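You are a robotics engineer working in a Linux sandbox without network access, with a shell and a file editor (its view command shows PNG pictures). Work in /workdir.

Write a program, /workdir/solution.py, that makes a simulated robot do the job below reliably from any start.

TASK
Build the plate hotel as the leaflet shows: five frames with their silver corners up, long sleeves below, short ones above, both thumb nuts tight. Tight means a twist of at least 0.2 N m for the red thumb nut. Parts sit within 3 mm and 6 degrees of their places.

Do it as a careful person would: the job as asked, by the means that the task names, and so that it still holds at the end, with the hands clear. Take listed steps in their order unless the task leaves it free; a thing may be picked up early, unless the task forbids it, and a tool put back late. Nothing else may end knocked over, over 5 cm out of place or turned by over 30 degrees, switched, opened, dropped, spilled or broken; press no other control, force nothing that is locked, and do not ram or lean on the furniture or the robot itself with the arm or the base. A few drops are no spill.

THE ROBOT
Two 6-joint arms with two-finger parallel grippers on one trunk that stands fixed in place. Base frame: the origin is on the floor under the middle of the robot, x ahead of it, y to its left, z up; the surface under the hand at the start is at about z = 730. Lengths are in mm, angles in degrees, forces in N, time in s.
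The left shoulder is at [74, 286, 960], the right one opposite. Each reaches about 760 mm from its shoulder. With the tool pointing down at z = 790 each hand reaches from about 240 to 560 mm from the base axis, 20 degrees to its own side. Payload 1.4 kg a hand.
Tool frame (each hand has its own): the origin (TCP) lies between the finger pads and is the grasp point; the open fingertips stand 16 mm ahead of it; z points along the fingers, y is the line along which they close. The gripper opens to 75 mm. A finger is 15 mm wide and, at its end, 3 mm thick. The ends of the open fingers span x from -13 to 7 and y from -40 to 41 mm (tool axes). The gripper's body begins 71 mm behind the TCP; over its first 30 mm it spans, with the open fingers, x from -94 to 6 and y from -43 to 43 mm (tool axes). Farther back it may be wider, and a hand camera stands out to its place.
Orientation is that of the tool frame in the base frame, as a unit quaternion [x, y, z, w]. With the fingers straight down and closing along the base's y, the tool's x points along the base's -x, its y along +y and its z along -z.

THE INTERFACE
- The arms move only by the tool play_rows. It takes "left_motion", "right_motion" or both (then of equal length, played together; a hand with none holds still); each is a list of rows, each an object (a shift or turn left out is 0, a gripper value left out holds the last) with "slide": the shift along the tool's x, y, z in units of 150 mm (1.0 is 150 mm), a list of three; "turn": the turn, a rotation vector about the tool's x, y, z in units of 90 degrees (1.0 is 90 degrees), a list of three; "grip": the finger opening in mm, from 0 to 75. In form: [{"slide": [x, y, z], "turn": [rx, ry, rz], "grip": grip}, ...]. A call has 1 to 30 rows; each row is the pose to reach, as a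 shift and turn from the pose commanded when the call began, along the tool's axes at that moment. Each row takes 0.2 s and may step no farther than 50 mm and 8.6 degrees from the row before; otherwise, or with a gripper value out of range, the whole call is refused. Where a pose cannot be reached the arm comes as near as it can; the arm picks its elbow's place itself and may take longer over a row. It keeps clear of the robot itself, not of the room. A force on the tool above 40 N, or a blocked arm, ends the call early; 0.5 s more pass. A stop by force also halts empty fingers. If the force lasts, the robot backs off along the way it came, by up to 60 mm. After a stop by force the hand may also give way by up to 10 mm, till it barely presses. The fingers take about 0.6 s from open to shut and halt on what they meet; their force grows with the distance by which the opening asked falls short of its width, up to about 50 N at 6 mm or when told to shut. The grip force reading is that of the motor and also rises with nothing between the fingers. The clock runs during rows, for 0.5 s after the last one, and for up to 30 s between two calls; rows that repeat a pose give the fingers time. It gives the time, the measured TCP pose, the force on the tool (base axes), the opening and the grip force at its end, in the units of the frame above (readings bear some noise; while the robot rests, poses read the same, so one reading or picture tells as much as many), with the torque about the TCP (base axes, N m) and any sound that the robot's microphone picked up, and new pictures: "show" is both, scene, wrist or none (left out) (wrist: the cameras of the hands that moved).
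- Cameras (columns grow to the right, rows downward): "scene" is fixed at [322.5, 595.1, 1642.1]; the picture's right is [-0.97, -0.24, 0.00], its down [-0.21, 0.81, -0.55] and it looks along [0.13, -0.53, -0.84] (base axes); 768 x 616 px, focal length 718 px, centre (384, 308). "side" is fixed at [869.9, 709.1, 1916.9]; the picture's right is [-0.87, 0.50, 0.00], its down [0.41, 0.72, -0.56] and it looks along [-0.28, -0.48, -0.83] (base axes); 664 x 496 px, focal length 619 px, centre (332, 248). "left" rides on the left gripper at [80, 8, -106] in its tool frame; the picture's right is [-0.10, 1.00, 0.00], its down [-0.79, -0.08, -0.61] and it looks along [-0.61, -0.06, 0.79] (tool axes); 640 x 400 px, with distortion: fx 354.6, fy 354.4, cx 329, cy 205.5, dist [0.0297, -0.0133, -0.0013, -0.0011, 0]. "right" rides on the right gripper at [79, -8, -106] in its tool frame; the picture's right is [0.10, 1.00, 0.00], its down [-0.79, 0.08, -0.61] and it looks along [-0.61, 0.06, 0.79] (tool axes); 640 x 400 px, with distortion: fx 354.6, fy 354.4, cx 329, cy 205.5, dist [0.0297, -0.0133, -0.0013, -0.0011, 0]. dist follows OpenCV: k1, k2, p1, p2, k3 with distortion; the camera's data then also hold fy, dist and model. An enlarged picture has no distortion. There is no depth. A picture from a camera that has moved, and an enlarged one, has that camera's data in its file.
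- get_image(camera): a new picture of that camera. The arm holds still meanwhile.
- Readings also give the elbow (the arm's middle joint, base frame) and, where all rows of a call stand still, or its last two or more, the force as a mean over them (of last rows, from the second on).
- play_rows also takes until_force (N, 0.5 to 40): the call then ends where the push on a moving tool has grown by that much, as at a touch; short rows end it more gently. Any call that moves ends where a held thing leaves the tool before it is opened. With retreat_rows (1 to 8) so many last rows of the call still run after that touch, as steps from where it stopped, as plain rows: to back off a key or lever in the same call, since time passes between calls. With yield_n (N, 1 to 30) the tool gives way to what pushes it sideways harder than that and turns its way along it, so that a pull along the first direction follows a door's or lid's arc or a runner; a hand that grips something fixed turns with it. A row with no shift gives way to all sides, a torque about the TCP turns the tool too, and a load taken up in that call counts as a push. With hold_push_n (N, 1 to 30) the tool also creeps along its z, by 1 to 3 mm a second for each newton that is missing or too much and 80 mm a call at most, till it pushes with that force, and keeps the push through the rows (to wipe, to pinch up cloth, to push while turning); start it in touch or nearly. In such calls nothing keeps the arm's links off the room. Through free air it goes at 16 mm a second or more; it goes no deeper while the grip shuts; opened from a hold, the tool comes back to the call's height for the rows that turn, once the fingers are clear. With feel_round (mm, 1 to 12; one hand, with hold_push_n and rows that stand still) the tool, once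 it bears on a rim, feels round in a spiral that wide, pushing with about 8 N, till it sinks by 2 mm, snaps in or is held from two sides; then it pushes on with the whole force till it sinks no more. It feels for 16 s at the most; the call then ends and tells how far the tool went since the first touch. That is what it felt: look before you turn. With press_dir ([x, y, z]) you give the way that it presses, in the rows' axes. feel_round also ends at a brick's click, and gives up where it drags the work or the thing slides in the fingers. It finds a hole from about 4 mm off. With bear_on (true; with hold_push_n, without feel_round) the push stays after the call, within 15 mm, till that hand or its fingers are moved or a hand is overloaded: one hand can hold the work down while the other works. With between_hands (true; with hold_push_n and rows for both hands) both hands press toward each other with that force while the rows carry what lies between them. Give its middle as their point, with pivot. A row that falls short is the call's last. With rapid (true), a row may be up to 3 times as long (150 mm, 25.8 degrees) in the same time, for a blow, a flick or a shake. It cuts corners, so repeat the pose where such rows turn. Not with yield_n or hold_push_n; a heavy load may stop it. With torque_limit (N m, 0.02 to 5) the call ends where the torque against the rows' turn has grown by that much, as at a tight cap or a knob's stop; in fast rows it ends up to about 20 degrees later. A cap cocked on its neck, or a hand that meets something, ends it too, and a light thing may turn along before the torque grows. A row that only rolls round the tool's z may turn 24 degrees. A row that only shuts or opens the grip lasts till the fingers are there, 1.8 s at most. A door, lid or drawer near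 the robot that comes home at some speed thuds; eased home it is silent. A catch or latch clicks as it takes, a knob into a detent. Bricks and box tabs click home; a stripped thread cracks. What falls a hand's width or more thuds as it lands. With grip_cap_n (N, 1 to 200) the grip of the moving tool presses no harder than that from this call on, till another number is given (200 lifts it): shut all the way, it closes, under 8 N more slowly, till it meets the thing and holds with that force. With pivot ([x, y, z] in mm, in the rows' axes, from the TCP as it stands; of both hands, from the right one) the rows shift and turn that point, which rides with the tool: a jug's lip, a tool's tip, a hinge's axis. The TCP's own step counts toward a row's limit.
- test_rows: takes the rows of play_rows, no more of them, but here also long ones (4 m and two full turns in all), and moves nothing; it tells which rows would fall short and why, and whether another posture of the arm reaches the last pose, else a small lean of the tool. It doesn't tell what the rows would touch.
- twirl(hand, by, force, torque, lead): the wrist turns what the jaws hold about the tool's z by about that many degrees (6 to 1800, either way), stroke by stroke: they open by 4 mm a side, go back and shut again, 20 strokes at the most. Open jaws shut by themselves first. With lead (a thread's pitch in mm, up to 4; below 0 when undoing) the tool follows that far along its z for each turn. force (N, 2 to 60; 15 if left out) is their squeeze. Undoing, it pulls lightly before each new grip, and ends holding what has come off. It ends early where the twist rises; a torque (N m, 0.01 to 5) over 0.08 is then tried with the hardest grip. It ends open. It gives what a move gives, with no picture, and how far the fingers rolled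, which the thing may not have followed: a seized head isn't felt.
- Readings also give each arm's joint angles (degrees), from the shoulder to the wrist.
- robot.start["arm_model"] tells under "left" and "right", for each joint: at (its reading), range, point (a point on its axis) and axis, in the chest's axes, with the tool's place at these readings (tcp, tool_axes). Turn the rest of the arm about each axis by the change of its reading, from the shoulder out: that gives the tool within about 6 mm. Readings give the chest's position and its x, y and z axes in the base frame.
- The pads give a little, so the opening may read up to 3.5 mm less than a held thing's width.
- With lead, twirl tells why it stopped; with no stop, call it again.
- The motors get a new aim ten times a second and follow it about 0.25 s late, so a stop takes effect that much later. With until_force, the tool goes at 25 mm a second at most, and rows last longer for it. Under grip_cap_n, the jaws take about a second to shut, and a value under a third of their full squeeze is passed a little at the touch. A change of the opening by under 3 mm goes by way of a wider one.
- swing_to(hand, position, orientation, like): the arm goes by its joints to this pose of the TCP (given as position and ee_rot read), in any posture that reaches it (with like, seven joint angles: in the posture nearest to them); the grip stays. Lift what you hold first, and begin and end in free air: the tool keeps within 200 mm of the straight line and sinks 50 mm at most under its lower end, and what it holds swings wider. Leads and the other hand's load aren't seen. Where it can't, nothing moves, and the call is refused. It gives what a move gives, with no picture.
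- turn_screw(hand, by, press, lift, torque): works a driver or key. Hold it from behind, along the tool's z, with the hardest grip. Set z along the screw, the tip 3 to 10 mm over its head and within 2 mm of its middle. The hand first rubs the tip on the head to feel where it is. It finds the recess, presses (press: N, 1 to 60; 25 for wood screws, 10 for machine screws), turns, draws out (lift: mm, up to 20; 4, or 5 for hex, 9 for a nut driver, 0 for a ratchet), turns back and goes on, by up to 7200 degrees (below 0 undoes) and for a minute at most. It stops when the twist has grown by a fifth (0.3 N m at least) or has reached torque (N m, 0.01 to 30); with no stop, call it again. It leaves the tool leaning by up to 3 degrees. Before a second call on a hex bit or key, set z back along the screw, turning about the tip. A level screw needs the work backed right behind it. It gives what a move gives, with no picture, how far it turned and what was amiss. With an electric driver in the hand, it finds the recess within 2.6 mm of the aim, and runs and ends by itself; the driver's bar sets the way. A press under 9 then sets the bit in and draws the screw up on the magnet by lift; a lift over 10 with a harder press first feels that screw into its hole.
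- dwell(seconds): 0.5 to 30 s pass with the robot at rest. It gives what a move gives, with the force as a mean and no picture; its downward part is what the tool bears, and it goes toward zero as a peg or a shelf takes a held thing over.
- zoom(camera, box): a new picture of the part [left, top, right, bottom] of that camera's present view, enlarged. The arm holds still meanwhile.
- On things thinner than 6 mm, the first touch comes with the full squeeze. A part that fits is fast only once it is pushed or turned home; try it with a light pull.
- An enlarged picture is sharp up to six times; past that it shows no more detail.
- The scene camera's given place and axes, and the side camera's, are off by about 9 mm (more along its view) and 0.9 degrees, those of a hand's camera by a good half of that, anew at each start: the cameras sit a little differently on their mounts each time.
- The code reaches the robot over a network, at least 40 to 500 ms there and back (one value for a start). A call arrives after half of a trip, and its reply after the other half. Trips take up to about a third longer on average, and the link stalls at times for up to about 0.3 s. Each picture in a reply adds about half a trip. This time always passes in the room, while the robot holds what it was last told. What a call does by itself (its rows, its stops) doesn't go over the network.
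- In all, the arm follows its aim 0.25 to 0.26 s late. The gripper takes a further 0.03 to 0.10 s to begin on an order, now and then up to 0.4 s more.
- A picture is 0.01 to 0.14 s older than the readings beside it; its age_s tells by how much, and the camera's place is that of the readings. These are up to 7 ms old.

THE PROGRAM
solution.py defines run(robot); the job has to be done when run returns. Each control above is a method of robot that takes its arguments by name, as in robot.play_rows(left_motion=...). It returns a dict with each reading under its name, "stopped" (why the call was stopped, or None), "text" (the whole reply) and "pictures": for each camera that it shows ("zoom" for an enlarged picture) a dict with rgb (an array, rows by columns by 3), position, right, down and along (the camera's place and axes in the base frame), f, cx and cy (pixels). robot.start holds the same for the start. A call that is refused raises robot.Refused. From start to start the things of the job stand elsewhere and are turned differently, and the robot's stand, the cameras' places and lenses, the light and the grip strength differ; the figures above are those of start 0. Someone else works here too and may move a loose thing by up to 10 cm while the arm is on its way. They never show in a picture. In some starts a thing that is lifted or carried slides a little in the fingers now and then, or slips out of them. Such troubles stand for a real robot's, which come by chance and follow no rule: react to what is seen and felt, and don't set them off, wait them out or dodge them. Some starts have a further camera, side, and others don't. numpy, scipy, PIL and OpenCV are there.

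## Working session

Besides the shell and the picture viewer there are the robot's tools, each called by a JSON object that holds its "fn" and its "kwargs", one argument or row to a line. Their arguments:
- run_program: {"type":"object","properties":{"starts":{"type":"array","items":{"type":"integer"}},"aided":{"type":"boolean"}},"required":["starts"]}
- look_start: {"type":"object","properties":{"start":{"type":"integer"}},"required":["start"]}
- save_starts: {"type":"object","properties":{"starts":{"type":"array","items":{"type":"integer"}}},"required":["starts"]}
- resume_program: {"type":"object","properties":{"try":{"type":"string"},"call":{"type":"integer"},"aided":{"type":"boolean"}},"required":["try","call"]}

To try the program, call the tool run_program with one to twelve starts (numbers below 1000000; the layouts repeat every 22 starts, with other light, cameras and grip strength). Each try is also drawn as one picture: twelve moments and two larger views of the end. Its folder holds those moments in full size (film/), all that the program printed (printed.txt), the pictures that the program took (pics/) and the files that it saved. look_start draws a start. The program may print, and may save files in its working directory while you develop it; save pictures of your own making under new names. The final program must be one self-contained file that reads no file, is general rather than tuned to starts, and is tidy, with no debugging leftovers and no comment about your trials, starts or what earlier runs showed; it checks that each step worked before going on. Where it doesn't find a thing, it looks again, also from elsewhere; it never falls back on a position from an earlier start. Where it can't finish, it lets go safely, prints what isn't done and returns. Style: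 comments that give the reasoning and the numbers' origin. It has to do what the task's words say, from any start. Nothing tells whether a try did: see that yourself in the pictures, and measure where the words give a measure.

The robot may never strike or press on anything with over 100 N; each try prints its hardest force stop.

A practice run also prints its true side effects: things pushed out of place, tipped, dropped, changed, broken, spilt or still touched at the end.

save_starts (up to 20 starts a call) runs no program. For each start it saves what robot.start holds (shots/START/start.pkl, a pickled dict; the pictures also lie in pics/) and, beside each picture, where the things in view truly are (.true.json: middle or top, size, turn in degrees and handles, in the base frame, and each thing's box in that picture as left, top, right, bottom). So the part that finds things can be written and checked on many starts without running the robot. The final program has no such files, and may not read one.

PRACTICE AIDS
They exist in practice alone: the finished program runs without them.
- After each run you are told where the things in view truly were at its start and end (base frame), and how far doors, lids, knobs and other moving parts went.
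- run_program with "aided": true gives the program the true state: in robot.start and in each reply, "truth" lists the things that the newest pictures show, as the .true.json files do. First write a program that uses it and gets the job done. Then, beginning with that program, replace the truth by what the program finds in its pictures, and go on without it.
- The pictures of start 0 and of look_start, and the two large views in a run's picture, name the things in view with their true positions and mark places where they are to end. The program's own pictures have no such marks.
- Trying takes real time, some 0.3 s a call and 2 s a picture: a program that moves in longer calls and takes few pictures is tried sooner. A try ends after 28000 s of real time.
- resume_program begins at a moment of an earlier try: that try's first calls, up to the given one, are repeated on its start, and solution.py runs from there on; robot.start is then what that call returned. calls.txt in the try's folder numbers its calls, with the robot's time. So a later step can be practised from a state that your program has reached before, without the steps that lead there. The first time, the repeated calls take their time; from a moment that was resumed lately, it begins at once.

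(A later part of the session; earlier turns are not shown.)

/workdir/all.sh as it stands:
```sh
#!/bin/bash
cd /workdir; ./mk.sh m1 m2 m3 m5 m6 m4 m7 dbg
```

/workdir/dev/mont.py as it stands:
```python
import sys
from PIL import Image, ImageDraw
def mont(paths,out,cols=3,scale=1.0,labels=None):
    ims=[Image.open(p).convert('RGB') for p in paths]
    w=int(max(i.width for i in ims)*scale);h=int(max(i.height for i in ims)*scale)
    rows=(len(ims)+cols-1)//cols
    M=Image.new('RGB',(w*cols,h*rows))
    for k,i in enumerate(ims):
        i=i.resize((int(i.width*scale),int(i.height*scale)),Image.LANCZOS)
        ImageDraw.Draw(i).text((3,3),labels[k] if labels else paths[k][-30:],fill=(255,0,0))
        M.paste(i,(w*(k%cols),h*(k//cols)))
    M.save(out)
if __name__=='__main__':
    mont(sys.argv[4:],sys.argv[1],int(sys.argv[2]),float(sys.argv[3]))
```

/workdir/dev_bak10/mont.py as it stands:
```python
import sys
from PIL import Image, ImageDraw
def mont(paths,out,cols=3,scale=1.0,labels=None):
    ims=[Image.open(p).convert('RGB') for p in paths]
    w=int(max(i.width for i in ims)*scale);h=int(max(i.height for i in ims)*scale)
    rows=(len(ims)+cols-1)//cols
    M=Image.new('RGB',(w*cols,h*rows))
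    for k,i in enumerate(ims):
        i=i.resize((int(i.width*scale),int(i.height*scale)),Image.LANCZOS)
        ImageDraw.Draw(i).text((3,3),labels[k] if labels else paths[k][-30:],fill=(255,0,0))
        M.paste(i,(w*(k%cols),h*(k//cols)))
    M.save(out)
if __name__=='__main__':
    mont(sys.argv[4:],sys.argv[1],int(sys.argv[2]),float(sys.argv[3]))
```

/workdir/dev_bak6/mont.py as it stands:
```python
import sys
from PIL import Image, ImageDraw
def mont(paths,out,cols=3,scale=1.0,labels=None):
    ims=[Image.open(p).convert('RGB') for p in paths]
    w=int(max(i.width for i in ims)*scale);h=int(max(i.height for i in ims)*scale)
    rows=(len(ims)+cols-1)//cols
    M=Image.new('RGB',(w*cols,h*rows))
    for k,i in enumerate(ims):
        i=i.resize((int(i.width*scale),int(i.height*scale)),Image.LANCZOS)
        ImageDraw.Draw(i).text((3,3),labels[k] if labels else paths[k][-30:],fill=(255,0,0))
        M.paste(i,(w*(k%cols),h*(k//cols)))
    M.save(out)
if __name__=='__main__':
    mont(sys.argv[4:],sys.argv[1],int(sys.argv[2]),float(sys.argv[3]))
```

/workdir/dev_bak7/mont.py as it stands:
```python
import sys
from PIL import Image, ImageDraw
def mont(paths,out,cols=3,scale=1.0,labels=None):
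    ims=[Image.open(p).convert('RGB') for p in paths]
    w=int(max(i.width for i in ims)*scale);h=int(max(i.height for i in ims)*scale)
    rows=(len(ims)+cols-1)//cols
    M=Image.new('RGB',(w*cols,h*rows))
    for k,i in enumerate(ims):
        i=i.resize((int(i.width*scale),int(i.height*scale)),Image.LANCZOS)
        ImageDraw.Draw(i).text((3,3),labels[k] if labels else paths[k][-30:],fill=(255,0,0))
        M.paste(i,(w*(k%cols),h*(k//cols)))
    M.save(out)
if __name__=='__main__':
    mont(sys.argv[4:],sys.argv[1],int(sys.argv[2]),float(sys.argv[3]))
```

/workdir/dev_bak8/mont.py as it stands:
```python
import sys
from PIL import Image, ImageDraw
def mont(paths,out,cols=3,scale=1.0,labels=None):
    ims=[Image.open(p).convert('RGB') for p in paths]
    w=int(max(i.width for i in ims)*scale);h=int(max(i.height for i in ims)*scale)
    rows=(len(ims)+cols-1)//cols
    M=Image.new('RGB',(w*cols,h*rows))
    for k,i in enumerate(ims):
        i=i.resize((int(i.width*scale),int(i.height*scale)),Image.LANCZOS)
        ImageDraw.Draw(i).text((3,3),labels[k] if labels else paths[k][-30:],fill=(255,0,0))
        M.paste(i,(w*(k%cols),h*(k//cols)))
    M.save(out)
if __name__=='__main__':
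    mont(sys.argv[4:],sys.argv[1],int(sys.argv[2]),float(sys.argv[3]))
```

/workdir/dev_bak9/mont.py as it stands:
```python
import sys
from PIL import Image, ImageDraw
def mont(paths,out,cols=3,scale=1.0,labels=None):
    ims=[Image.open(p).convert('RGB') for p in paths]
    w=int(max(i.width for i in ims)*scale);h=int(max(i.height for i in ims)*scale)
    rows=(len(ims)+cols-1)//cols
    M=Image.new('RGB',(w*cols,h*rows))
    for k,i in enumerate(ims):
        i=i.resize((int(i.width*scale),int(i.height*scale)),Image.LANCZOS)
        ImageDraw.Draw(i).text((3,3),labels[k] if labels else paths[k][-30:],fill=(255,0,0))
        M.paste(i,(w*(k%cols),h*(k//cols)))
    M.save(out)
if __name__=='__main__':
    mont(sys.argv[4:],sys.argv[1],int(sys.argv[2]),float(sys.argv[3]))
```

```bash
cd /workdir/dev; export OMP_NUM_THREADS=1; ../all.sh; (python3 dry.py 0 1 2 3 4 5 6 7 8 9 10 > /tmp/dA.txt 2>&1 &) ; python3 dry.py 11 12 13 14 15 16 17 18 19 20 21 > /tmp/dB.txt 2>&1; sleep 20; cat /tmp/dA.txt /tmp/dB.txt | cut -c1-250
```

```text
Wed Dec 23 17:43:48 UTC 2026
0 OK  1279s cpu32 (Ll10) BASE519,60,90@90,90 Lf40 Rl38 Ll38 Lf40 Rl38 Ll0 Rf40 Ls38 Rs38 Lf40 Ls38 Rs38 (Rf50) Rf40 Rn38 Ln38
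1 OK  1329s cpu33 (Ls44) (Ll52) Lf40 Ll38 Rl38 Lf40 Ll38 (Rl30) Rl0 Rf40 Ls38 Rs38 Lf40 Rs38 Ls38 (Rf50) Rf40 Rn38 Ln38
2 OK  1250s cpu34 (Rl56) BASE520,0,-90@90,90 Lf40 Rl38 Ll38 Rf40 Rl38 Ll38 Lf40 Ls38 Rs38 Rf40 Ls50 Rs44 Lf40 Ln38 Rn38
3 OK  1261s cpu35 Lf40 Rl38 Ll38 Rf34 Rl38 Ll38 Lf40 Rs38 Ls38 (Rf40) Lf40 Rs38 Ls38 (Rf45) Rf40 Rn38 (Rn38) Ln38
4 OK  1436s cpu32 (Lf40) BASE570,120,-72@90,90 (Rs52) BASE570,30,-89@90,90 Lf40 Ll38 Rl44 Lf40 Ll38 (Rl60) Rl44 Lf40 Rs44 Ls38 Rf40 Rs44 Ls50 (Rf45) Rf45 Rn38 (Rn38) Ln38
5 OK  1243s cpu29 BASE519,30,-89@90,90 Lf40 Rl38 Ll38 Lf40 Rl38 Ll38 Rf40 Rs38 Ls38 Lf40 Rs38 Ls38 Rf40 Rn38 Ln38
6 OK  1294s cpu33 (Ll38) (Rl38) Rf40 Rl50 Ll38 Lf40 Ll38 Rl38 Rf40 Ls38 Rs38 Lf40 Ls38 (Ls46) Rs0 (Lf28) Lf40 Rn38 Ln38
7 OK  1386s cpu27 BASE554,-60,-72@90,90 Rf40 Rl38 Ll38 Lf50 Rl38 Ll38 Lf50 Ls50 Rs38 Lf50 Ls38 Rs38 (Rf45) Rf40 Rn38 (Rn38) Ln38
8 OK  1275s cpu25 Lf45 Ll44 Rl44 Lf45 Ll44 Rl44 Lf45 Ls38 Rs44 (Rf40) Rf45 Rs44 Ls44 Rf50 Ln38 Rn44
9 OK  1147s cpu32 (Rl38) (Rl38) Lf34 Rl38 Ll38 Rf34 Rl38 Ll38 Lf40 Rs38 Ls38 Rf40 Rs44 Ls38 (Rf40) Lf34 Rn38 Ln38
10 OK  1225s cpu24 Lf40 Rl38 Ll38 Rf40 Rl38 Ll38 Lf40 Rs38 Ls38 Lf40 Rs38 Ls38 Rf45 Rn38 Ln50
11 OK  1243s cpu39 (Ls38) Rf40 (Rl44) Rl38 Ll38 Lf40 Ll38 Rl38 Lf40 Ls44 Rs38 (Rf40) Lf40 Rs38 Ls38 (Rf45) Rf40 Rn38 Ln38
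12 OK  1325s cpu27 BASE589,0,-90@90,90 Lf45 Rl44 Ll44 Lf45 Rl44 Ll44 Rf45 Rs44 Ls44 Lf45 Rs44 Ls0 Rf45 Rn38 Ln44
13 OK  1249s cpu32 (Ls38) BASE520,-60,89@90,90 Rf40 Rl50 Ll38 Lf40 Rl38 Ll38 Lf40 Rs38 Ls38 Lf40 Rs38 Ls38 Rf45 Rn38 Ln38
14 OK  1285s cpu30 BASE554,0,-89@90,90 Lf40 Rl38 Ll38 Lf40 Rl38 Ll38 Rf40 Rs38 Ls38 Lf40 Rs38 Ls38 (Rf50) Rf40 Rn38 Ln38
15 OK  1291s cpu29 BASE554,0,90@90,90 Lf40 Rl38 Ll38 Lf40 Rl38 Ll38 Rf40 Ls38 Rs38 Lf40 Rs38 Ls38 (Rf50) Rf40 Rn38 Ln44
16 OK  1299s cpu28 BASE555,-30,89@90,90 Rf40 Ll50 Rl38 Lf40 Rl38 Ll38 Lf40 Ls38 Rs38 Lf45 Rs38 Ls38 (Rf40) Rf40 Rn38 Ln50
17 OK  1271s cpu32 (Rl38) Rf40 Ll38 Rl38 Lf40 Rl38 Ll38 Lf40 Ls44 Rs38 (Rf40) Lf40 Rs38 Ls38 (Rf40) Rf40 Rn38 Ln38
18 OK  1194s cpu33 (Ll38) Lf34 (Ll38) Ll38 Rl38 Rf40 Ll38 Rl38 Lf40 Ls38 Rs38 (Lf34) Lf40 Ls38 Rs38 (Rf40) Rf40 Rn38 Ln38
19 OK  1303s cpu23 BASE554,-30,90@90,90 Lf40 Rl38 Ll38 Rf40 Rl38 Ll38 Lf40 Rs38 Ls38 Lf40 Rs44 Ls38 Rf50 Rn38 Ln44
20 OK  1280s cpu23 (Rl52) Lf45 Rl38 Ll44 Rf40 Rl38 Ll44 Lf45 Rs38 Ls44 Lf45 Rs44 Ls44 Rf50 Rn38 Ln50
21 OK  1173s cpu33 (Ll38) Lf34 Ll38 Rl38 Rf40 Ll38 Rl56 Lf40 Ls44 Rs38 (Rf40) Lf34 Ls38 Rs38 (Rf40) Rf40 Rn38 Ln38
```

{"fn": "run_program", "kwargs": {
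  "starts": [176,177,181,182,185,186,187,188,190,192,193,194],
  "aided": true
}}

```text
start 176: the program ran to its end; ended at 1711 s after 906 calls; force stops 0; side effects: none; picture: runs/032_start176/film.png
truly, at the start (base frame, mm): hotel base middle [638.0, 54.0, 837.0], turned 76.0 degrees; plate frame middle [684.0, 301.0, 739.0], turned -90.0 degrees; long sleeve middle [474.0, 42.0, 739.0], turned 89.0 degrees; long sleeve middle [417.0, 16.0, 756.0], turned -110.0 degrees; plate frame middle [721.0, -195.0, 739.0], turned 27.0 degrees; long sleeve middle [387.0, -194.0, 750.0], turned 87.0 degrees; long sleeve middle [534.0, -347.0, 750.0], turned -47.0 degrees; plate frame middle [526.0, 324.0, 739.0], turned -70.0 degrees; short sleeve middle [297.0, 244.0, 742.0], turned -33.0 degrees; short sleeve middle [350.0, -211.0, 742.0], turned 166.0 degrees; plate frame middle [490.0, -168.0, 739.0], turned 85.0 degrees; short sleeve middle [325.0, 42.0, 742.0], turned -148.0 degrees; short sleeve middle [327.0, -4.0, 742.0], turned 162.0 degrees; plate frame middle [383.0, 280.0, 739.0], turned -90.0 degrees; red thumb nut middle [440.0, -314.0, 738.0], turned -56.0 degrees; red thumb nut middle [381.0, -139.0, 738.0], turned 159.0 degrees
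truly, at the end (base frame, mm): hotel base middle [524.0, 75.0, 837.0], turned 92.0 degrees; plate frame middle [525.0, 75.0, 893.0], turned -88.0 degrees; long sleeve middle [527.0, -10.0, 828.0], turned -46.0 degrees; long sleeve middle [521.0, 159.0, 776.0], turned -89.0 degrees; plate frame middle [525.0, 75.0, 929.0], turned 92.0 degrees; long sleeve middle [528.0, -9.0, 776.0], turned -13.0 degrees; plate frame middle [525.0, 75.0, 805.0], turned -88.0 degrees; short sleeve middle [522.0, 158.0, 908.0], turned 7.0 degrees; short sleeve middle [527.0, -9.0, 872.0], turned 167.0 degrees; plate frame middle [525.0, 75.0, 857.0], turned 92.0 degrees; short sleeve middle [528.0, -9.0, 908.0], turned 23.0 degrees; plate frame middle [524.0, 74.0, 753.0], turned -88.0 degrees; red thumb nut middle [527.0, -9.0, 940.0], turned -41.0 degrees; red thumb nut middle [521.0, 159.0, 940.0], turned 172.0 degrees
truly, parts that move: spray bottle trigger turns from 0 (shut) to 20 (open) degrees: -0 at the start, -0 to -0 on the way, -0 at the end; drawer slides from 0 (shut) to 475 (open) mm: 0 at the start, 0 to 0 on the way, 0 at the end
At 623 s: stopped in row 10 (left hand): the held thing left the tool; the commanded pose is now the measured one.
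The plate hotel is built and both thumb nuts are tight.
stack 15 tight {'right', 'left'} t 1711.2

start 177: the program ran to its end; ended at 2031 s after 899 calls; force stops 0; side effects: none; picture: runs/032_start177/film.png
truly, at the start (base frame, mm): hotel base middle [555.0, 30.0, 837.0], turned -90.0 degrees; plate frame middle [643.0, 346.0, 739.0], turned -103.0 degrees; long sleeve middle [683.0, 48.0, 750.0], turned -3.0 degrees; long sleeve middle [317.0, -10.0, 750.0], turned -54.0 degrees; plate frame middle [756.0, -170.0, 739.0], turned -49.0 degrees; long sleeve middle [480.0, 101.0, 750.0], turned -1.0 degrees; long sleeve middle [474.0, -49.0, 739.0], turned 93.0 degrees; plate frame middle [510.0, 301.0, 739.0], turned -88.0 degrees; short sleeve middle [436.0, -129.0, 742.0], turned -41.0 degrees; short sleeve middle [380.0, 97.0, 748.0], turned -30.0 degrees; plate frame middle [536.0, -248.0, 739.0], turned -87.0 degrees; short sleeve middle [643.0, 100.0, 742.0], turned 139.0 degrees; short sleeve middle [326.0, -99.0, 742.0], turned -60.0 degrees; plate frame middle [383.0, 263.0, 739.0], turned -81.0 degrees; red thumb nut middle [348.0, -221.0, 738.0], turned 51.0 degrees; red thumb nut middle [437.0, -244.0, 738.0], turned 107.0 degrees
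truly, at the end (base frame, mm): hotel base middle [555.0, 30.0, 837.0], turned -90.0 degrees; plate frame middle [555.0, 29.0, 893.0], turned -90.0 degrees; long sleeve middle [555.0, -54.0, 776.0], turned -55.0 degrees; long sleeve middle [555.0, 114.0, 776.0], turned -26.0 degrees; plate frame middle [556.0, 30.0, 929.0], turned -90.0 degrees; long sleeve middle [555.0, 114.0, 828.0], turned -14.0 degrees; long sleeve middle [555.0, -54.0, 828.0], turned -169.0 degrees; plate frame middle [555.0, 29.0, 805.0], turned -90.0 degrees; short sleeve middle [555.0, -54.0, 908.0], turned -50.0 degrees; short sleeve middle [555.0, 114.0, 908.0], turned 12.0 degrees; plate frame middle [555.0, 30.0, 857.0], turned -90.0 degrees; short sleeve middle [555.0, 113.0, 872.0], turned -178.0 degrees; short sleeve middle [555.0, -54.0, 872.0], turned -85.0 degrees; plate frame middle [555.0, 29.0, 753.0], turned -90.0 degrees; red thumb nut middle [555.0, 114.0, 939.0], turned 43.0 degrees; red thumb nut middle [555.0, -54.0, 939.0], turned 87.0 degrees
At 751 s: the short sleeve is not where it was.
The plate hotel is built and both thumb nuts are tight.
stack 15 tight {'left', 'right'} t 2030.7

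start 181: the program ran to its end; ended at 2045 s after 884 calls; force stops 0; side effects: none; picture: runs/032_start181/film.png
truly, at the start (base frame, mm): hotel base middle [596.0, 32.0, 837.0], turned -125.0 degrees; plate frame middle [634.0, 279.0, 739.0], turned -98.0 degrees; long sleeve middle [355.0, 148.0, 750.0], turned -151.0 degrees; long sleeve middle [309.0, -244.0, 750.0], turned 114.0 degrees; plate frame middle [682.0, -233.0, 739.0], turned -100.0 degrees; long sleeve middle [335.0, -357.0, 750.0], turned -69.0 degrees; long sleeve middle [445.0, -89.0, 750.0], turned -171.0 degrees; plate frame middle [503.0, 278.0, 739.0], turned -95.0 degrees; short sleeve middle [371.0, -267.0, 742.0], turned -163.0 degrees; short sleeve middle [425.0, -195.0, 742.0], turned 65.0 degrees; plate frame middle [536.0, -202.0, 739.0], turned -85.0 degrees; short sleeve middle [353.0, -157.0, 742.0], turned -63.0 degrees; short sleeve middle [331.0, -14.0, 742.0], turned 115.0 degrees; plate frame middle [371.0, 294.0, 739.0], turned -94.0 degrees; red thumb nut middle [356.0, -83.0, 738.0], turned 5.0 degrees; red thumb nut middle [513.0, -352.0, 738.0], turned 70.0 degrees
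truly, at the end (base frame, mm): hotel base middle [522.0, 25.0, 837.0], turned -93.0 degrees; plate frame middle [522.0, 25.0, 857.0], turned -93.0 degrees; long sleeve middle [526.0, 109.0, 776.0], turned -151.0 degrees; long sleeve middle [516.0, -59.0, 828.0], turned 100.0 degrees; plate frame middle [522.0, 25.0, 929.0], turned -93.0 degrees; long sleeve middle [516.0, -59.0, 776.0], turned -2.0 degrees; long sleeve middle [526.0, 108.0, 828.0], turned -177.0 degrees; plate frame middle [522.0, 25.0, 805.0], turned -93.0 degrees; short sleeve middle [516.0, -59.0, 872.0], turned -141.0 degrees; short sleeve middle [517.0, -59.0, 908.0], turned 76.0 degrees; plate frame middle [522.0, 25.0, 893.0], turned -93.0 degrees; short sleeve middle [527.0, 109.0, 908.0], turned -28.0 degrees; short sleeve middle [527.0, 109.0, 872.0], turned 142.0 degrees; plate frame middle [522.0, 25.0, 753.0], turned -93.0 degrees; red thumb nut middle [527.0, 109.0, 940.0], turned 75.0 degrees; red thumb nut middle [517.0, -59.0, 940.0], turned 72.0 degrees
At 1408 s: the right arm is held up.
The plate hotel is built and both thumb nuts are tight.
stack 15 tight {'left', 'right'} t 2044.3

start 182: the program ran to its end; ended at 1622 s after 853 calls; force stops 0; side effects: none; picture: runs/032_start182/film.png
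truly, at the start (base frame, mm): hotel base middle [498.0, 18.0, 837.0], turned -86.0 degrees; plate frame middle [585.0, 283.0, 739.0], turned -95.0 degrees; long sleeve middle [598.0, 17.0, 750.0], turned 104.0 degrees; long sleeve middle [333.0, -179.0, 750.0], turned -90.0 degrees; plate frame middle [588.0, -240.0, 739.0], turned 84.0 degrees; long sleeve middle [683.0, -85.0, 750.0], turned 113.0 degrees; long sleeve middle [627.0, -31.0, 750.0], turned 28.0 degrees; plate frame middle [459.0, 256.0, 739.0], turned -86.0 degrees; short sleeve middle [418.0, 60.0, 739.0], turned -90.0 degrees; short sleeve middle [276.0, 79.0, 742.0], turned -117.0 degrees; plate frame middle [442.0, -282.0, 739.0], turned -99.0 degrees; short sleeve middle [275.0, -135.0, 742.0], turned 73.0 degrees; short sleeve middle [348.0, 2.0, 748.0], turned -114.0 degrees; plate frame middle [340.0, 278.0, 739.0], turned -90.0 degrees; red thumb nut middle [364.0, -125.0, 738.0], turned -30.0 degrees; red thumb nut middle [312.0, -317.0, 738.0], turned -65.0 degrees
truly, at the end (base frame, mm): hotel base middle [498.0, 19.0, 837.0], turned -86.0 degrees; plate frame middle [498.0, 18.0, 857.0], turned -86.0 degrees; long sleeve middle [492.0, 103.0, 828.0], turned 104.0 degrees; long sleeve middle [503.0, -66.0, 828.0], turned -100.0 degrees; plate frame middle [498.0, 19.0, 893.0], turned 94.0 degrees; long sleeve middle [503.0, -65.0, 776.0], turned 135.0 degrees; long sleeve middle [493.0, 103.0, 776.0], turned 76.0 degrees; plate frame middle [498.0, 19.0, 805.0], turned -87.0 degrees; short sleeve middle [503.0, -65.0, 908.0], turned 172.0 degrees; short sleeve middle [493.0, 102.0, 872.0], turned -81.0 degrees; plate frame middle [498.0, 19.0, 753.0], turned -87.0 degrees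; short sleeve middle [502.0, -66.0, 872.0], turned 22.0 degrees; short sleeve middle [493.0, 103.0, 908.0], turned -107.0 degrees; plate frame middle [498.0, 19.0, 929.0], turned -86.0 degrees; red thumb nut middle [493.0, 102.0, 940.0], turned -25.0 degrees; red thumb nut middle [503.0, -65.0, 940.0], turned 0.0 degrees
At 483 s: the short sleeve is not where it was.
The plate hotel is built and both thumb nuts are tight.
stack 15 tight {'right', 'left'} t 1621.6

start 185: the program ran to its end; ended at 1497 s after 823 calls; force stops 0; side effects: none; picture: runs/032_start185/film.png
truly, at the start (base frame, mm): hotel base middle [454.0, 6.0, 837.0], turned -90.0 degrees; plate frame middle [539.0, 243.0, 739.0], turned -85.0 degrees; long sleeve middle [552.0, -61.0, 750.0], turned 6.0 degrees; long sleeve middle [315.0, 80.0, 756.0], turned 40.0 degrees; plate frame middle [688.0, -276.0, 739.0], turned 72.0 degrees; long sleeve middle [582.0, 18.0, 750.0], turned 32.0 degrees; long sleeve middle [323.0, -147.0, 750.0], turned -149.0 degrees; plate frame middle [405.0, 304.0, 739.0], turned -86.0 degrees; short sleeve middle [367.0, -21.0, 742.0], turned -81.0 degrees; short sleeve middle [228.0, 103.0, 742.0], turned 135.0 degrees; plate frame middle [405.0, -220.0, 739.0], turned -89.0 degrees; short sleeve middle [259.0, -235.0, 742.0], turned 166.0 degrees; short sleeve middle [597.0, -61.0, 742.0], turned -68.0 degrees; plate frame middle [278.0, 267.0, 739.0], turned -85.0 degrees; red thumb nut middle [590.0, -124.0, 738.0], turned 159.0 degrees; red thumb nut middle [312.0, -202.0, 738.0], turned -153.0 degrees
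truly, at the end (base frame, mm): hotel base middle [454.0, 6.0, 837.0], turned -90.0 degrees; plate frame middle [454.0, 6.0, 857.0], turned -90.0 degrees; long sleeve middle [454.0, -78.0, 828.0], turned -11.0 degrees; long sleeve middle [454.0, 91.0, 776.0], turned 67.0 degrees; plate frame middle [455.0, 7.0, 893.0], turned 90.0 degrees; long sleeve middle [454.0, -78.0, 776.0], turned -169.0 degrees; plate frame middle [454.0, 7.0, 753.0], turned -90.0 degrees; short sleeve middle [454.0, -78.0, 908.0], turned -50.0 degrees; short sleeve middle [454.0, 91.0, 908.0], turned -130.0 degrees; plate frame middle [454.0, 6.0, 805.0], turned -90.0 degrees; short sleeve middle [454.0, 91.0, 872.0], turned -151.0 degrees; short sleeve middle [455.0, -77.0, 872.0], turned -78.0 degrees; plate frame middle [455.0, 6.0, 929.0], turned -90.0 degrees; red thumb nut middle [454.0, -78.0, 940.0], turned 142.0 degrees; red thumb nut middle [454.0, 90.0, 939.0], turned -153.0 degrees; spray bottle trigger middle [466.0, 662.0, 1125.0], turned to -0.0 degrees (shut 0.0, open 20.0)
truly, parts that move: spray bottle trigger turns from 0 (shut) to 20 (open) degrees: -0 at the start, -0 to -0 on the way, -0 at the end
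At 248 s: the frame is not where it was.
The plate hotel is built and both thumb nuts are tight.
stack 15 tight {'right', 'left'} t 1496.7

start 186: the program ran to its end; ended at 1661 s after 818 calls; force stops 0; side effects: none; picture: runs/032_start186/film.png
truly, at the start (base frame, mm): hotel base middle [568.0, -3.0, 837.0], turned -91.0 degrees; plate frame middle [644.0, 218.0, 739.0], turned -92.0 degrees; long sleeve middle [329.0, -56.0, 750.0], turned -50.0 degrees; long sleeve middle [429.0, -58.0, 756.0], turned 143.0 degrees; plate frame middle [663.0, -245.0, 739.0], turned 110.0 degrees; long sleeve middle [458.0, 124.0, 750.0], turned 139.0 degrees; long sleeve middle [433.0, -177.0, 750.0], turned 117.0 degrees; plate frame middle [517.0, 269.0, 739.0], turned -86.0 degrees; short sleeve middle [420.0, 30.0, 748.0], turned 98.0 degrees; short sleeve middle [484.0, 74.0, 742.0], turned -111.0 degrees; plate frame middle [494.0, -355.0, 739.0], turned -90.0 degrees; short sleeve middle [552.0, -191.0, 742.0], turned -93.0 degrees; short sleeve middle [325.0, -130.0, 742.0], turned -33.0 degrees; plate frame middle [383.0, 230.0, 739.0], turned -90.0 degrees; red thumb nut middle [378.0, -293.0, 738.0], turned -19.0 degrees; red thumb nut middle [373.0, -345.0, 738.0], turned 13.0 degrees
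truly, at the end (base frame, mm): hotel base middle [568.0, -3.0, 837.0], turned -91.0 degrees; plate frame middle [569.0, -3.0, 893.0], turned -91.0 degrees; long sleeve middle [567.0, -87.0, 828.0], turned -70.0 degrees; long sleeve middle [570.0, 81.0, 828.0], turned -164.0 degrees; plate frame middle [569.0, -2.0, 929.0], turned 89.0 degrees; long sleeve middle [570.0, 81.0, 776.0], turned 140.0 degrees; long sleeve middle [566.0, -86.0, 776.0], turned 122.0 degrees; plate frame middle [569.0, -3.0, 805.0], turned -91.0 degrees; short sleeve middle [570.0, 81.0, 908.0], turned 112.0 degrees; short sleeve middle [570.0, 82.0, 872.0], turned -106.0 degrees; plate frame middle [569.0, -3.0, 857.0], turned -91.0 degrees; short sleeve middle [567.0, -87.0, 872.0], turned -78.0 degrees; short sleeve middle [567.0, -87.0, 908.0], turned -58.0 degrees; plate frame middle [569.0, -3.0, 753.0], turned -91.0 degrees; red thumb nut middle [570.0, 81.0, 940.0], turned -7.0 degrees; red thumb nut middle [567.0, -87.0, 940.0], turned 5.0 degrees
The plate hotel is built and both thumb nuts are tight.
stack 15 tight {'right', 'left'} t 1661.4

start 187: the program ran to its end; ended at 1838 s after 896 calls; force stops 0; side effects: none; picture: runs/032_start187/film.png
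truly, at the start (base frame, mm): hotel base middle [480.0, -31.0, 837.0], turned -90.0 degrees; plate frame middle [573.0, 227.0, 739.0], turned -87.0 degrees; long sleeve middle [385.0, -146.0, 750.0], turned -86.0 degrees; long sleeve middle [625.0, 1.0, 750.0], turned -38.0 degrees; plate frame middle [708.0, -283.0, 739.0], turned 12.0 degrees; long sleeve middle [275.0, -153.0, 750.0], turned -122.0 degrees; long sleeve middle [434.0, 104.0, 750.0], turned 152.0 degrees; plate frame middle [457.0, 232.0, 739.0], turned -91.0 degrees; short sleeve middle [486.0, 101.0, 742.0], turned 138.0 degrees; short sleeve middle [290.0, 102.0, 742.0], turned -95.0 degrees; plate frame middle [473.0, -266.0, 739.0], turned -89.0 degrees; short sleeve middle [569.0, 42.0, 742.0], turned -68.0 degrees; short sleeve middle [350.0, -197.0, 742.0], turned 43.0 degrees; plate frame middle [335.0, 230.0, 739.0], turned -86.0 degrees; red thumb nut middle [408.0, -431.0, 738.0], turned 26.0 degrees; red thumb nut middle [325.0, -265.0, 738.0], turned 61.0 degrees
truly, at the end (base frame, mm): hotel base middle [481.0, -31.0, 837.0], turned -91.0 degrees; plate frame middle [481.0, -31.0, 857.0], turned -91.0 degrees; long sleeve middle [479.0, -115.0, 776.0], turned -86.0 degrees; long sleeve middle [481.0, 54.0, 776.0], turned 37.0 degrees; plate frame middle [481.0, -30.0, 929.0], turned -91.0 degrees; long sleeve middle [479.0, -115.0, 828.0], turned -159.0 degrees; long sleeve middle [482.0, 54.0, 828.0], turned 148.0 degrees; plate frame middle [481.0, -31.0, 805.0], turned -90.0 degrees; short sleeve middle [482.0, 53.0, 872.0], turned 178.0 degrees; short sleeve middle [482.0, 53.0, 908.0], turned -58.0 degrees; plate frame middle [481.0, -30.0, 753.0], turned -91.0 degrees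; short sleeve middle [480.0, -115.0, 908.0], turned -114.0 degrees; short sleeve middle [479.0, -114.0, 872.0], turned 32.0 degrees; plate frame middle [481.0, -31.0, 893.0], turned -91.0 degrees; red thumb nut middle [480.0, -115.0, 940.0], turned 46.0 degrees; red thumb nut middle [481.0, 53.0, 940.0], turned 72.0 degrees
At 749 s: the short sleeve is not where it was.
At 817 s: stopped in row 1 (right hand): the held thing left the tool; the commanded pose is now the measured one.
The plate hotel is built and both thumb nuts are tight.
stack 15 tight {'left', 'right'} t 1837.6

start 188: the program ran to its end; ended at 1822 s after 918 calls; force stops 0; side effects: none; picture: runs/032_start188/film.png
truly, at the start (base frame, mm): hotel base middle [583.0, 40.0, 837.0], turned -9.0 degrees; plate frame middle [627.0, 324.0, 739.0], turned -94.0 degrees; long sleeve middle [676.0, 136.0, 750.0], turned 30.0 degrees; long sleeve middle [509.0, -65.0, 750.0], turned -31.0 degrees; plate frame middle [701.0, -285.0, 739.0], turned 64.0 degrees; long sleeve middle [559.0, -127.0, 750.0], turned -130.0 degrees; long sleeve middle [422.0, -11.0, 756.0], turned -84.0 degrees; plate frame middle [507.0, 282.0, 739.0], turned -91.0 degrees; short sleeve middle [357.0, 169.0, 742.0], turned -96.0 degrees; short sleeve middle [348.0, -71.0, 739.0], turned 102.0 degrees; plate frame middle [428.0, -338.0, 739.0], turned -138.0 degrees; short sleeve middle [449.0, -122.0, 742.0], turned 6.0 degrees; short sleeve middle [512.0, -109.0, 742.0], turned -97.0 degrees; plate frame middle [379.0, 304.0, 739.0], turned 96.0 degrees; red thumb nut middle [378.0, -197.0, 738.0], turned 5.0 degrees; red thumb nut middle [358.0, -114.0, 738.0], turned -126.0 degrees
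truly, at the end (base frame, mm): hotel base middle [561.0, 22.0, 837.0], turned -86.0 degrees; plate frame middle [561.0, 22.0, 929.0], turned -86.0 degrees; long sleeve middle [555.0, 105.0, 776.0], turned 35.0 degrees; long sleeve middle [566.0, -62.0, 828.0], turned -49.0 degrees; plate frame middle [561.0, 22.0, 893.0], turned 94.0 degrees; long sleeve middle [566.0, -62.0, 776.0], turned -105.0 degrees; long sleeve middle [555.0, 105.0, 828.0], turned -75.0 degrees; plate frame middle [561.0, 22.0, 857.0], turned -86.0 degrees; short sleeve middle [555.0, 106.0, 872.0], turned -94.0 degrees; short sleeve middle [556.0, 105.0, 908.0], turned -35.0 degrees; plate frame middle [561.0, 22.0, 805.0], turned -86.0 degrees; short sleeve middle [567.0, -62.0, 908.0], turned 6.0 degrees; short sleeve middle [566.0, -62.0, 872.0], turned -110.0 degrees; plate frame middle [561.0, 22.0, 753.0], turned 94.0 degrees; red thumb nut middle [566.0, -62.0, 940.0], turned -18.0 degrees; red thumb nut middle [555.0, 106.0, 940.0], turned -115.0 degrees
At 633 s: stopped in row 6 (left hand): the held thing left the tool; the commanded pose is now the measured one.
At 796 s: stopped in row 6 (left hand): the held thing left the tool; the commanded pose is now the measured one.
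The plate hotel is built and both thumb nuts are tight.
stack 15 tight {'left', 'right'} t 1822.2

start 190: the program ran to its end; ended at 1654 s after 869 calls; force stops 0; side effects: none; picture: runs/032_start190/film.png
truly, at the start (base frame, mm): hotel base middle [598.0, 6.0, 837.0], turned -96.0 degrees; plate frame middle [653.0, 270.0, 739.0], turned -86.0 degrees; long sleeve middle [434.0, -141.0, 750.0], turned 90.0 degrees; long sleeve middle [341.0, -114.0, 750.0], turned 102.0 degrees; plate frame middle [748.0, -245.0, 739.0], turned 138.0 degrees; long sleeve middle [472.0, -100.0, 750.0], turned -168.0 degrees; long sleeve middle [315.0, -5.0, 750.0], turned -70.0 degrees; plate frame middle [517.0, 232.0, 739.0], turned -89.0 degrees; short sleeve middle [326.0, -52.0, 742.0], turned 167.0 degrees; short sleeve middle [345.0, -246.0, 742.0], turned -136.0 degrees; plate frame middle [535.0, -237.0, 739.0], turned -77.0 degrees; short sleeve middle [422.0, -316.0, 742.0], turned 38.0 degrees; short sleeve middle [310.0, 160.0, 742.0], turned 24.0 degrees; plate frame middle [396.0, 297.0, 739.0], turned -85.0 degrees; red thumb nut middle [464.0, 54.0, 738.0], turned -93.0 degrees; red thumb nut middle [555.0, -379.0, 738.0], turned -150.0 degrees
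truly, at the end (base frame, mm): hotel base middle [599.0, 6.0, 837.0], turned -96.0 degrees; plate frame middle [599.0, 6.0, 805.0], turned -96.0 degrees; long sleeve middle [590.0, -78.0, 776.0], turned 91.0 degrees; long sleeve middle [590.0, -77.0, 828.0], turned 80.0 degrees; plate frame middle [599.0, 6.0, 929.0], turned 84.0 degrees; long sleeve middle [607.0, 89.0, 828.0], turned -144.0 degrees; long sleeve middle [608.0, 89.0, 776.0], turned -37.0 degrees; plate frame middle [599.0, 6.0, 753.0], turned -96.0 degrees; short sleeve middle [608.0, 89.0, 908.0], turned -91.0 degrees; plate frame middle [599.0, 7.0, 857.0], turned -96.0 degrees; short sleeve middle [590.0, -78.0, 872.0], turned 63.0 degrees; short sleeve middle [590.0, -78.0, 908.0], turned -15.0 degrees; plate frame middle [599.0, 6.0, 893.0], turned -96.0 degrees; red thumb nut middle [464.0, 55.0, 741.0], turned -92.0 degrees; red thumb nut middle [590.0, -78.0, 940.0], turned -143.0 degrees; spray bottle trigger middle [566.0, 662.0, 1125.0], turned to -0.0 degrees (shut 0.0, open 20.0)
truly, parts that move: spray bottle trigger turns from 0 (shut) to 20 (open) degrees: -0 at the start, -0 to -0 on the way, -0 at the end
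At 78 s: the frame is not seen in the hand.
At 1489 s: the thumb nut is not seen in the hand.
At 1510 s: the thumb nut is not where it was.
At 1528 s: the thumb nut is not where it was.
At 1559 s: the thumb nut is not where it was.
At 1595 s: the thumb nut is not where it was.
At 1646 s: the thumb nut is not where it was.
Not done: thumb nut (part 15 of 15) not fitted; left thumb nut not tight.
stack 14 tight {'right'} t 1654.1

start 192: the program ran to its end; ended at 1830 s after 903 calls; force stops 0; side effects: none; picture: runs/032_start192/film.png
truly, at the start (base frame, mm): hotel base middle [582.0, -12.0, 837.0], turned 26.0 degrees; plate frame middle [658.0, 277.0, 739.0], turned -89.0 degrees; long sleeve middle [419.0, -101.0, 750.0], turned 40.0 degrees; long sleeve middle [683.0, 119.0, 750.0], turned 85.0 degrees; plate frame middle [683.0, -233.0, 739.0], turned -44.0 degrees; long sleeve middle [357.0, -163.0, 750.0], turned -83.0 degrees; long sleeve middle [335.0, 167.0, 750.0], turned 109.0 degrees; plate frame middle [501.0, 210.0, 739.0], turned -90.0 degrees; short sleeve middle [600.0, 128.0, 742.0], turned 8.0 degrees; short sleeve middle [370.0, -236.0, 742.0], turned -65.0 degrees; plate frame middle [507.0, -259.0, 739.0], turned -84.0 degrees; short sleeve middle [331.0, -322.0, 742.0], turned 24.0 degrees; short sleeve middle [389.0, 35.0, 748.0], turned -123.0 degrees; plate frame middle [381.0, 313.0, 739.0], turned -90.0 degrees; red thumb nut middle [379.0, -298.0, 738.0], turned 124.0 degrees; red thumb nut middle [364.0, -372.0, 738.0], turned 139.0 degrees
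truly, at the end (base frame, mm): hotel base middle [551.0, -23.0, 837.0], turned 83.0 degrees; plate frame middle [551.0, -24.0, 893.0], turned -97.0 degrees; long sleeve middle [540.0, -107.0, 828.0], turned 33.0 degrees; long sleeve middle [560.0, 60.0, 776.0], turned 72.0 degrees; plate frame middle [551.0, -23.0, 929.0], turned -97.0 degrees; long sleeve middle [540.0, -107.0, 776.0], turned -87.0 degrees; long sleeve middle [561.0, 60.0, 828.0], turned 125.0 degrees; plate frame middle [551.0, -24.0, 857.0], turned -97.0 degrees; short sleeve middle [561.0, 60.0, 872.0], turned 0.0 degrees; short sleeve middle [540.0, -107.0, 908.0], turned -56.0 degrees; plate frame middle [551.0, -23.0, 753.0], turned -97.0 degrees; short sleeve middle [540.0, -107.0, 872.0], turned 99.0 degrees; short sleeve middle [561.0, 60.0, 908.0], turned -110.0 degrees; plate frame middle [551.0, -23.0, 805.0], turned -97.0 degrees; red thumb nut middle [561.0, 60.0, 940.0], turned 130.0 degrees; red thumb nut middle [540.0, -107.0, 940.0], turned 152.0 degrees
truly, parts that move: spray bottle trigger turns from 0 (shut) to 20 (open) degrees: -0 at the start, -0 to -0 on the way, -0 at the end
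The plate hotel is built and both thumb nuts are tight.
stack 15 tight {'left', 'right'} t 1830.3

start 193: the program ran to its end; ended at 2004 s after 894 calls; force stops 0; side effects: none; picture: runs/032_start193/film.png
truly, at the start (base frame, mm): hotel base middle [496.0, -51.0, 837.0], turned -82.0 degrees; plate frame middle [605.0, 208.0, 739.0], turned -97.0 degrees; long sleeve middle [366.0, -84.0, 756.0], turned 15.0 degrees; long sleeve middle [476.0, 89.0, 750.0], turned -70.0 degrees; plate frame middle [689.0, -226.0, 739.0], turned -13.0 degrees; long sleeve middle [353.0, 61.0, 756.0], turned -145.0 degrees; long sleeve middle [620.0, -73.0, 750.0], turned -3.0 degrees; plate frame middle [468.0, 224.0, 739.0], turned -85.0 degrees; short sleeve middle [261.0, -188.0, 742.0], turned 176.0 degrees; short sleeve middle [378.0, -207.0, 742.0], turned 84.0 degrees; plate frame middle [476.0, -356.0, 739.0], turned 64.0 degrees; short sleeve middle [656.0, 42.0, 742.0], turned -83.0 degrees; short sleeve middle [283.0, -312.0, 742.0], turned 84.0 degrees; plate frame middle [334.0, 243.0, 739.0], turned -94.0 degrees; red thumb nut middle [311.0, -236.0, 738.0], turned -174.0 degrees; red thumb nut middle [291.0, -52.0, 738.0], turned 144.0 degrees
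truly, at the end (base frame, mm): hotel base middle [496.0, -51.0, 837.0], turned -82.0 degrees; plate frame middle [496.0, -51.0, 857.0], turned -83.0 degrees; long sleeve middle [507.0, -134.0, 776.0], turned 9.0 degrees; long sleeve middle [484.0, 32.0, 776.0], turned -42.0 degrees; plate frame middle [497.0, -51.0, 929.0], turned -83.0 degrees; long sleeve middle [485.0, 33.0, 828.0], turned -136.0 degrees; long sleeve middle [507.0, -134.0, 828.0], turned 26.0 degrees; plate frame middle [496.0, -51.0, 805.0], turned -83.0 degrees; short sleeve middle [485.0, 33.0, 908.0], turned -133.0 degrees; short sleeve middle [507.0, -135.0, 872.0], turned 88.0 degrees; plate frame middle [496.0, -51.0, 753.0], turned 97.0 degrees; short sleeve middle [486.0, 32.0, 872.0], turned -92.0 degrees; short sleeve middle [507.0, -135.0, 908.0], turned 32.0 degrees; plate frame middle [496.0, -51.0, 893.0], turned -83.0 degrees; red thumb nut middle [507.0, -134.0, 940.0], turned 125.0 degrees; red thumb nut middle [485.0, 32.0, 940.0], turned 145.0 degrees
The plate hotel is built and both thumb nuts are tight.
stack 15 tight {'right', 'left'} t 2003.5

start 194: the program ran to its end; ended at 1698 s after 915 calls; force stops 0; side effects: none; picture: runs/032_start194/film.png
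truly, at the start (base frame, mm): hotel base middle [464.0, 30.0, 837.0], turned -93.0 degrees; plate frame middle [636.0, 311.0, 739.0], turned -81.0 degrees; long sleeve middle [379.0, -116.0, 750.0], turned 33.0 degrees; long sleeve middle [599.0, 43.0, 750.0], turned 80.0 degrees; plate frame middle [666.0, -283.0, 739.0], turned 168.0 degrees; long sleeve middle [413.0, 160.0, 750.0], turned -89.0 degrees; long sleeve middle [585.0, 129.0, 750.0], turned 173.0 degrees; plate frame middle [433.0, 353.0, 739.0], turned -92.0 degrees; short sleeve middle [312.0, 170.0, 742.0], turned 150.0 degrees; short sleeve middle [540.0, 193.0, 742.0], turned -120.0 degrees; plate frame middle [436.0, -247.0, 739.0], turned -93.0 degrees; short sleeve middle [280.0, 15.0, 742.0], turned -141.0 degrees; short sleeve middle [327.0, -139.0, 742.0], turned 173.0 degrees; plate frame middle [308.0, 313.0, 739.0], turned 82.0 degrees; red thumb nut middle [327.0, -246.0, 738.0], turned -13.0 degrees; red thumb nut middle [351.0, -182.0, 738.0], turned -15.0 degrees
truly, at the end (base frame, mm): hotel base middle [464.0, 30.0, 837.0], turned -93.0 degrees; plate frame middle [464.0, 30.0, 857.0], turned -93.0 degrees; long sleeve middle [460.0, -54.0, 776.0], turned 32.0 degrees; long sleeve middle [460.0, -54.0, 828.0], turned -2.0 degrees; plate frame middle [464.0, 31.0, 929.0], turned -93.0 degrees; long sleeve middle [467.0, 115.0, 828.0], turned -92.0 degrees; long sleeve middle [467.0, 115.0, 776.0], turned 160.0 degrees; plate frame middle [463.0, 30.0, 753.0], turned -93.0 degrees; short sleeve middle [468.0, 114.0, 908.0], turned -178.0 degrees; short sleeve middle [468.0, 115.0, 872.0], turned -131.0 degrees; plate frame middle [464.0, 31.0, 805.0], turned -93.0 degrees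; short sleeve middle [460.0, -53.0, 872.0], turned -180.0 degrees; short sleeve middle [460.0, -54.0, 908.0], turned 158.0 degrees; plate frame middle [464.0, 30.0, 893.0], turned 87.0 degrees; red thumb nut middle [468.0, 114.0, 940.0], turned -2.0 degrees; red thumb nut middle [460.0, -54.0, 940.0], turned -42.0 degrees
At 248 s: stopped in row 14 (right hand): the held thing left the tool; the commanded pose is now the measured one.
At 625 s: stopped in row 12 (left hand): the held thing left the tool; the commanded pose is now the measured one.
The plate hotel is built and both thumb nuts are tight.
stack 15 tight {'right', 'left'} t 1697.9
```

```bash
cd /workdir; cp -r dev dev_bak12 2>/dev/null; awk '$1+0>=1460' runs/032_start190/say.txt | grep -v turned | cut -c1-230 | head -80; echo; awk '$1+0<=130' runs/032_start190/say.txt | cut -c1-230 | grep -v trim | tail -30
```

```text
1468.1     pic 191 left confirm nu0.95/0.69
1468.1   found at 201.93 202.0 True
1468.1 STATE 736 14 True
1468.1     pic 192 scene  
1468.1 station 0 [593.21  22.27] 84.69 87.7 best 87.7 stay 87.7 []
1468.1 take nut left [454.05  67.65 729.46] cost 15.79 tilt 38.0 width 27.2 pitch 0 thread 45.2
1478.5     pic 193 left  fi0.70/1.00
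1478.5   way up nut 0.7 0.5
1482.8    trim [ 2.21 -0.17  1.21] [-0.06 -0.32  0.34]
1484.0    trim [ 0.46  0.52 -0.05] [0.05 0.1  0.25]
1485.2   shut 26.1 54.7
1488.9     pic 194 left  nu!0.39/0.65 nu!0.42/0.65
1488.9 MISHAP the thumb nut is not seen in the hand
1488.9 STATE 749 14 False
1499.8     pic 195 left  fi0.75/1.00 nu!0.39/0.71 nu!0.44/0.85
1504.2 STATE 758 14 True
1504.2     pic 196 scene  
1504.2 station 0 [593.55  22.93] 85.15 87.95 best 87.95 stay 87.95 []
1504.2 take nut left [455.19  67.66 729.54] cost 28.05 tilt 44.0 width 27.2 pitch 0 thread 45.2
1510.1     pic 197 left  fi0.93/1.00 nu!0.00/0.70 nu!0.00/0.86
1510.1 MISHAP the thumb nut is not where it was
1510.1 STATE 762 14 False
1517.7 STATE 766 14 True
1517.7     pic 198 scene  
1521.8     pic 199 left  fi0.93/1.00 nu!0.60/1.00
1521.8     pic 200 scene  
1521.8     pic 201 side  
1521.8 STATE 772 14 True
1521.8     pic 202 scene  
1521.8 station 0 [592.99  23.19] 85.42 87.35 best 87.35 stay 87.35 []
1521.8 take nut left [455.14  67.61 730.17] cost 52.35 tilt 38.0 width 27.2 pitch 0 thread 45.2
1528.5     pic 203 left  fi0.67/1.00 nu!0.42/0.89 nu!0.46/0.87
1528.5 MISHAP the thumb nut is not where it was
1528.5 STATE 776 14 False
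1536.1 STATE 780 14 True
1536.1     pic 204 scene  
1540.2     pic 205 left  fi0.93/1.00 nu!0.59/1.00
1540.2     pic 206 scene  
1540.2     pic 207 side  
1545.6     pic 208 right  fi0.98/1.00
1545.6     pic 209 scene  
1545.6     pic 210 side  
1550.0     pic 211 left  fi0.90/1.00 ba!0.59/0.55 ba!0.57/0.55
1550.0 STATE 793 14 True
1550.0     pic 212 scene  
1550.0 station 0 [592.87  23.27] 85.51 87.22 best 87.22 stay 87.22 []
1550.0 take nut left [455.3   67.71 729.65] cost 67.88 tilt 44.0 width 27.2 pitch 0 thread 45.2
1559.4     pic 213 left  fi0.91/1.00 nu!0.44/0.70 nu!0.44/0.86
1559.4 MISHAP the thumb nut is not where it was
1559.4 STATE 799 14 False
1567.0 STATE 803 14 True
1567.0     pic 214 scene  
1571.3     pic 215 left  fi0.93/1.00 nu!0.61/1.00
1571.3     pic 216 scene  
1571.3     pic 217 side  
1576.6     pic 218 right  fi0.98/1.00
1576.6     pic 219 scene  
1576.6     pic 220 side  
1580.9     pic 221 left  fi0.88/1.00 ba!0.57/0.55 ba!0.57/0.55
1580.9     pic 222 scene  
1580.9     pic 223 side  
1585.3     pic 224 right  fi0.97/1.00
1585.3 STATE 820 14 True
1585.3     pic 225 scene  
1585.3 station 0 [592.71  23.33] 85.51 87.09 best 87.09 stay 87.09 []
1585.3 take nut left [455.44  67.88 730.11] cost 92.01 tilt 38.0 width 27.2 pitch 0 thread 45.2
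1594.8     pic 226 left  fi0.69/1.00 nu!0.46/0.89 nu!0.44/0.87
1594.8 MISHAP the thumb nut is not where it was
1594.8 STATE 826 14 False
1602.4 STATE 830 14 True
1602.4     pic 227 scene  
1606.6     pic 228 left  fi0.93/1.00 nu!0.59/1.00
1606.6     pic 229 scene  
1606.6     pic 230 side  
1611.9     pic 231 right  fi0.98/1.00
1611.9     pic 232 scene  
1611.9     pic 233 side  
1616.4     pic 234 left  fi0.92/1.00 ba!0.59/0.56 ba!0.57/0.56
1616.4     pic 235 scene  
1616.4     pic 236 side  

  15.2     pic 6 left  fi0.91/1.00 |base [-12.67   7.92   0.02   0.22]
  19.2     pic 7 left  fi0.87/1.00
  23.6     pic 8 left  fi0.95/1.00 ba!0.00/0.34
  30.2     pic 9 right  fi0.93/1.00 nu!0.00/0.23
  33.7     pic 10 right  fi0.93/1.00
  37.7     pic 11 right  fi0.92/1.00
  42.1     pic 12 right  fi0.94/1.00
  45.9     pic 13 scene  nu!0.00/0.18
  45.9     pic 14 right  fi1.00/1.00
  45.9     pic 15 left  fi0.99/1.00
  45.9     pic 16 side  
  45.9 STATE 26 0 True
  45.9     pic 17 scene  nu!0.00/0.25
  45.9 station 0 [591.02  22.53] 85.39 85.32 best 85.32 stay 85.32 []
  45.9 take frame left [380.58 309.21 730.02] cost 10.26 tilt 45.0 width 47 pitch 0 thread 65.0
  57.8     pic 18 left  fi0.93/1.00
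  57.8   way up frame 0.79 0.65
  72.9   shut 46.4 55.0
  77.6     pic 19 left  fr!0.56/0.75 fr!0.54/0.75
  77.6 MISHAP the frame is not seen in the hand
  77.6 STATE 40 0 False
  89.0     pic 20 left  fi0.96/1.00
  94.0 STATE 48 0 True
  94.0     pic 21 scene  
  94.0 station 0 [590.79  22.92] 85.42 85.25 best 85.25 stay 85.25 []
  94.0 take frame left [502.34 247.33 730.02] cost 6.6 tilt 39.98 width 47 pitch 0 thread 65.0
 101.8     pic 22 left  fi0.93/1.00
 101.8   way up frame 0.91 0.72
 114.5   shut 46.2 54.8
 118.2     pic 23 left  fr0.78/0.71
```

```bash
cd /workdir/runs/032_start190; export OMP_NUM_THREADS=1; rm -f /tmp/m.png; python3 ../../dev/mont.py /tmp/m.png 2 0.7 d193* d194* d197* d199* d203* d019*
```

```text
(no output)
```

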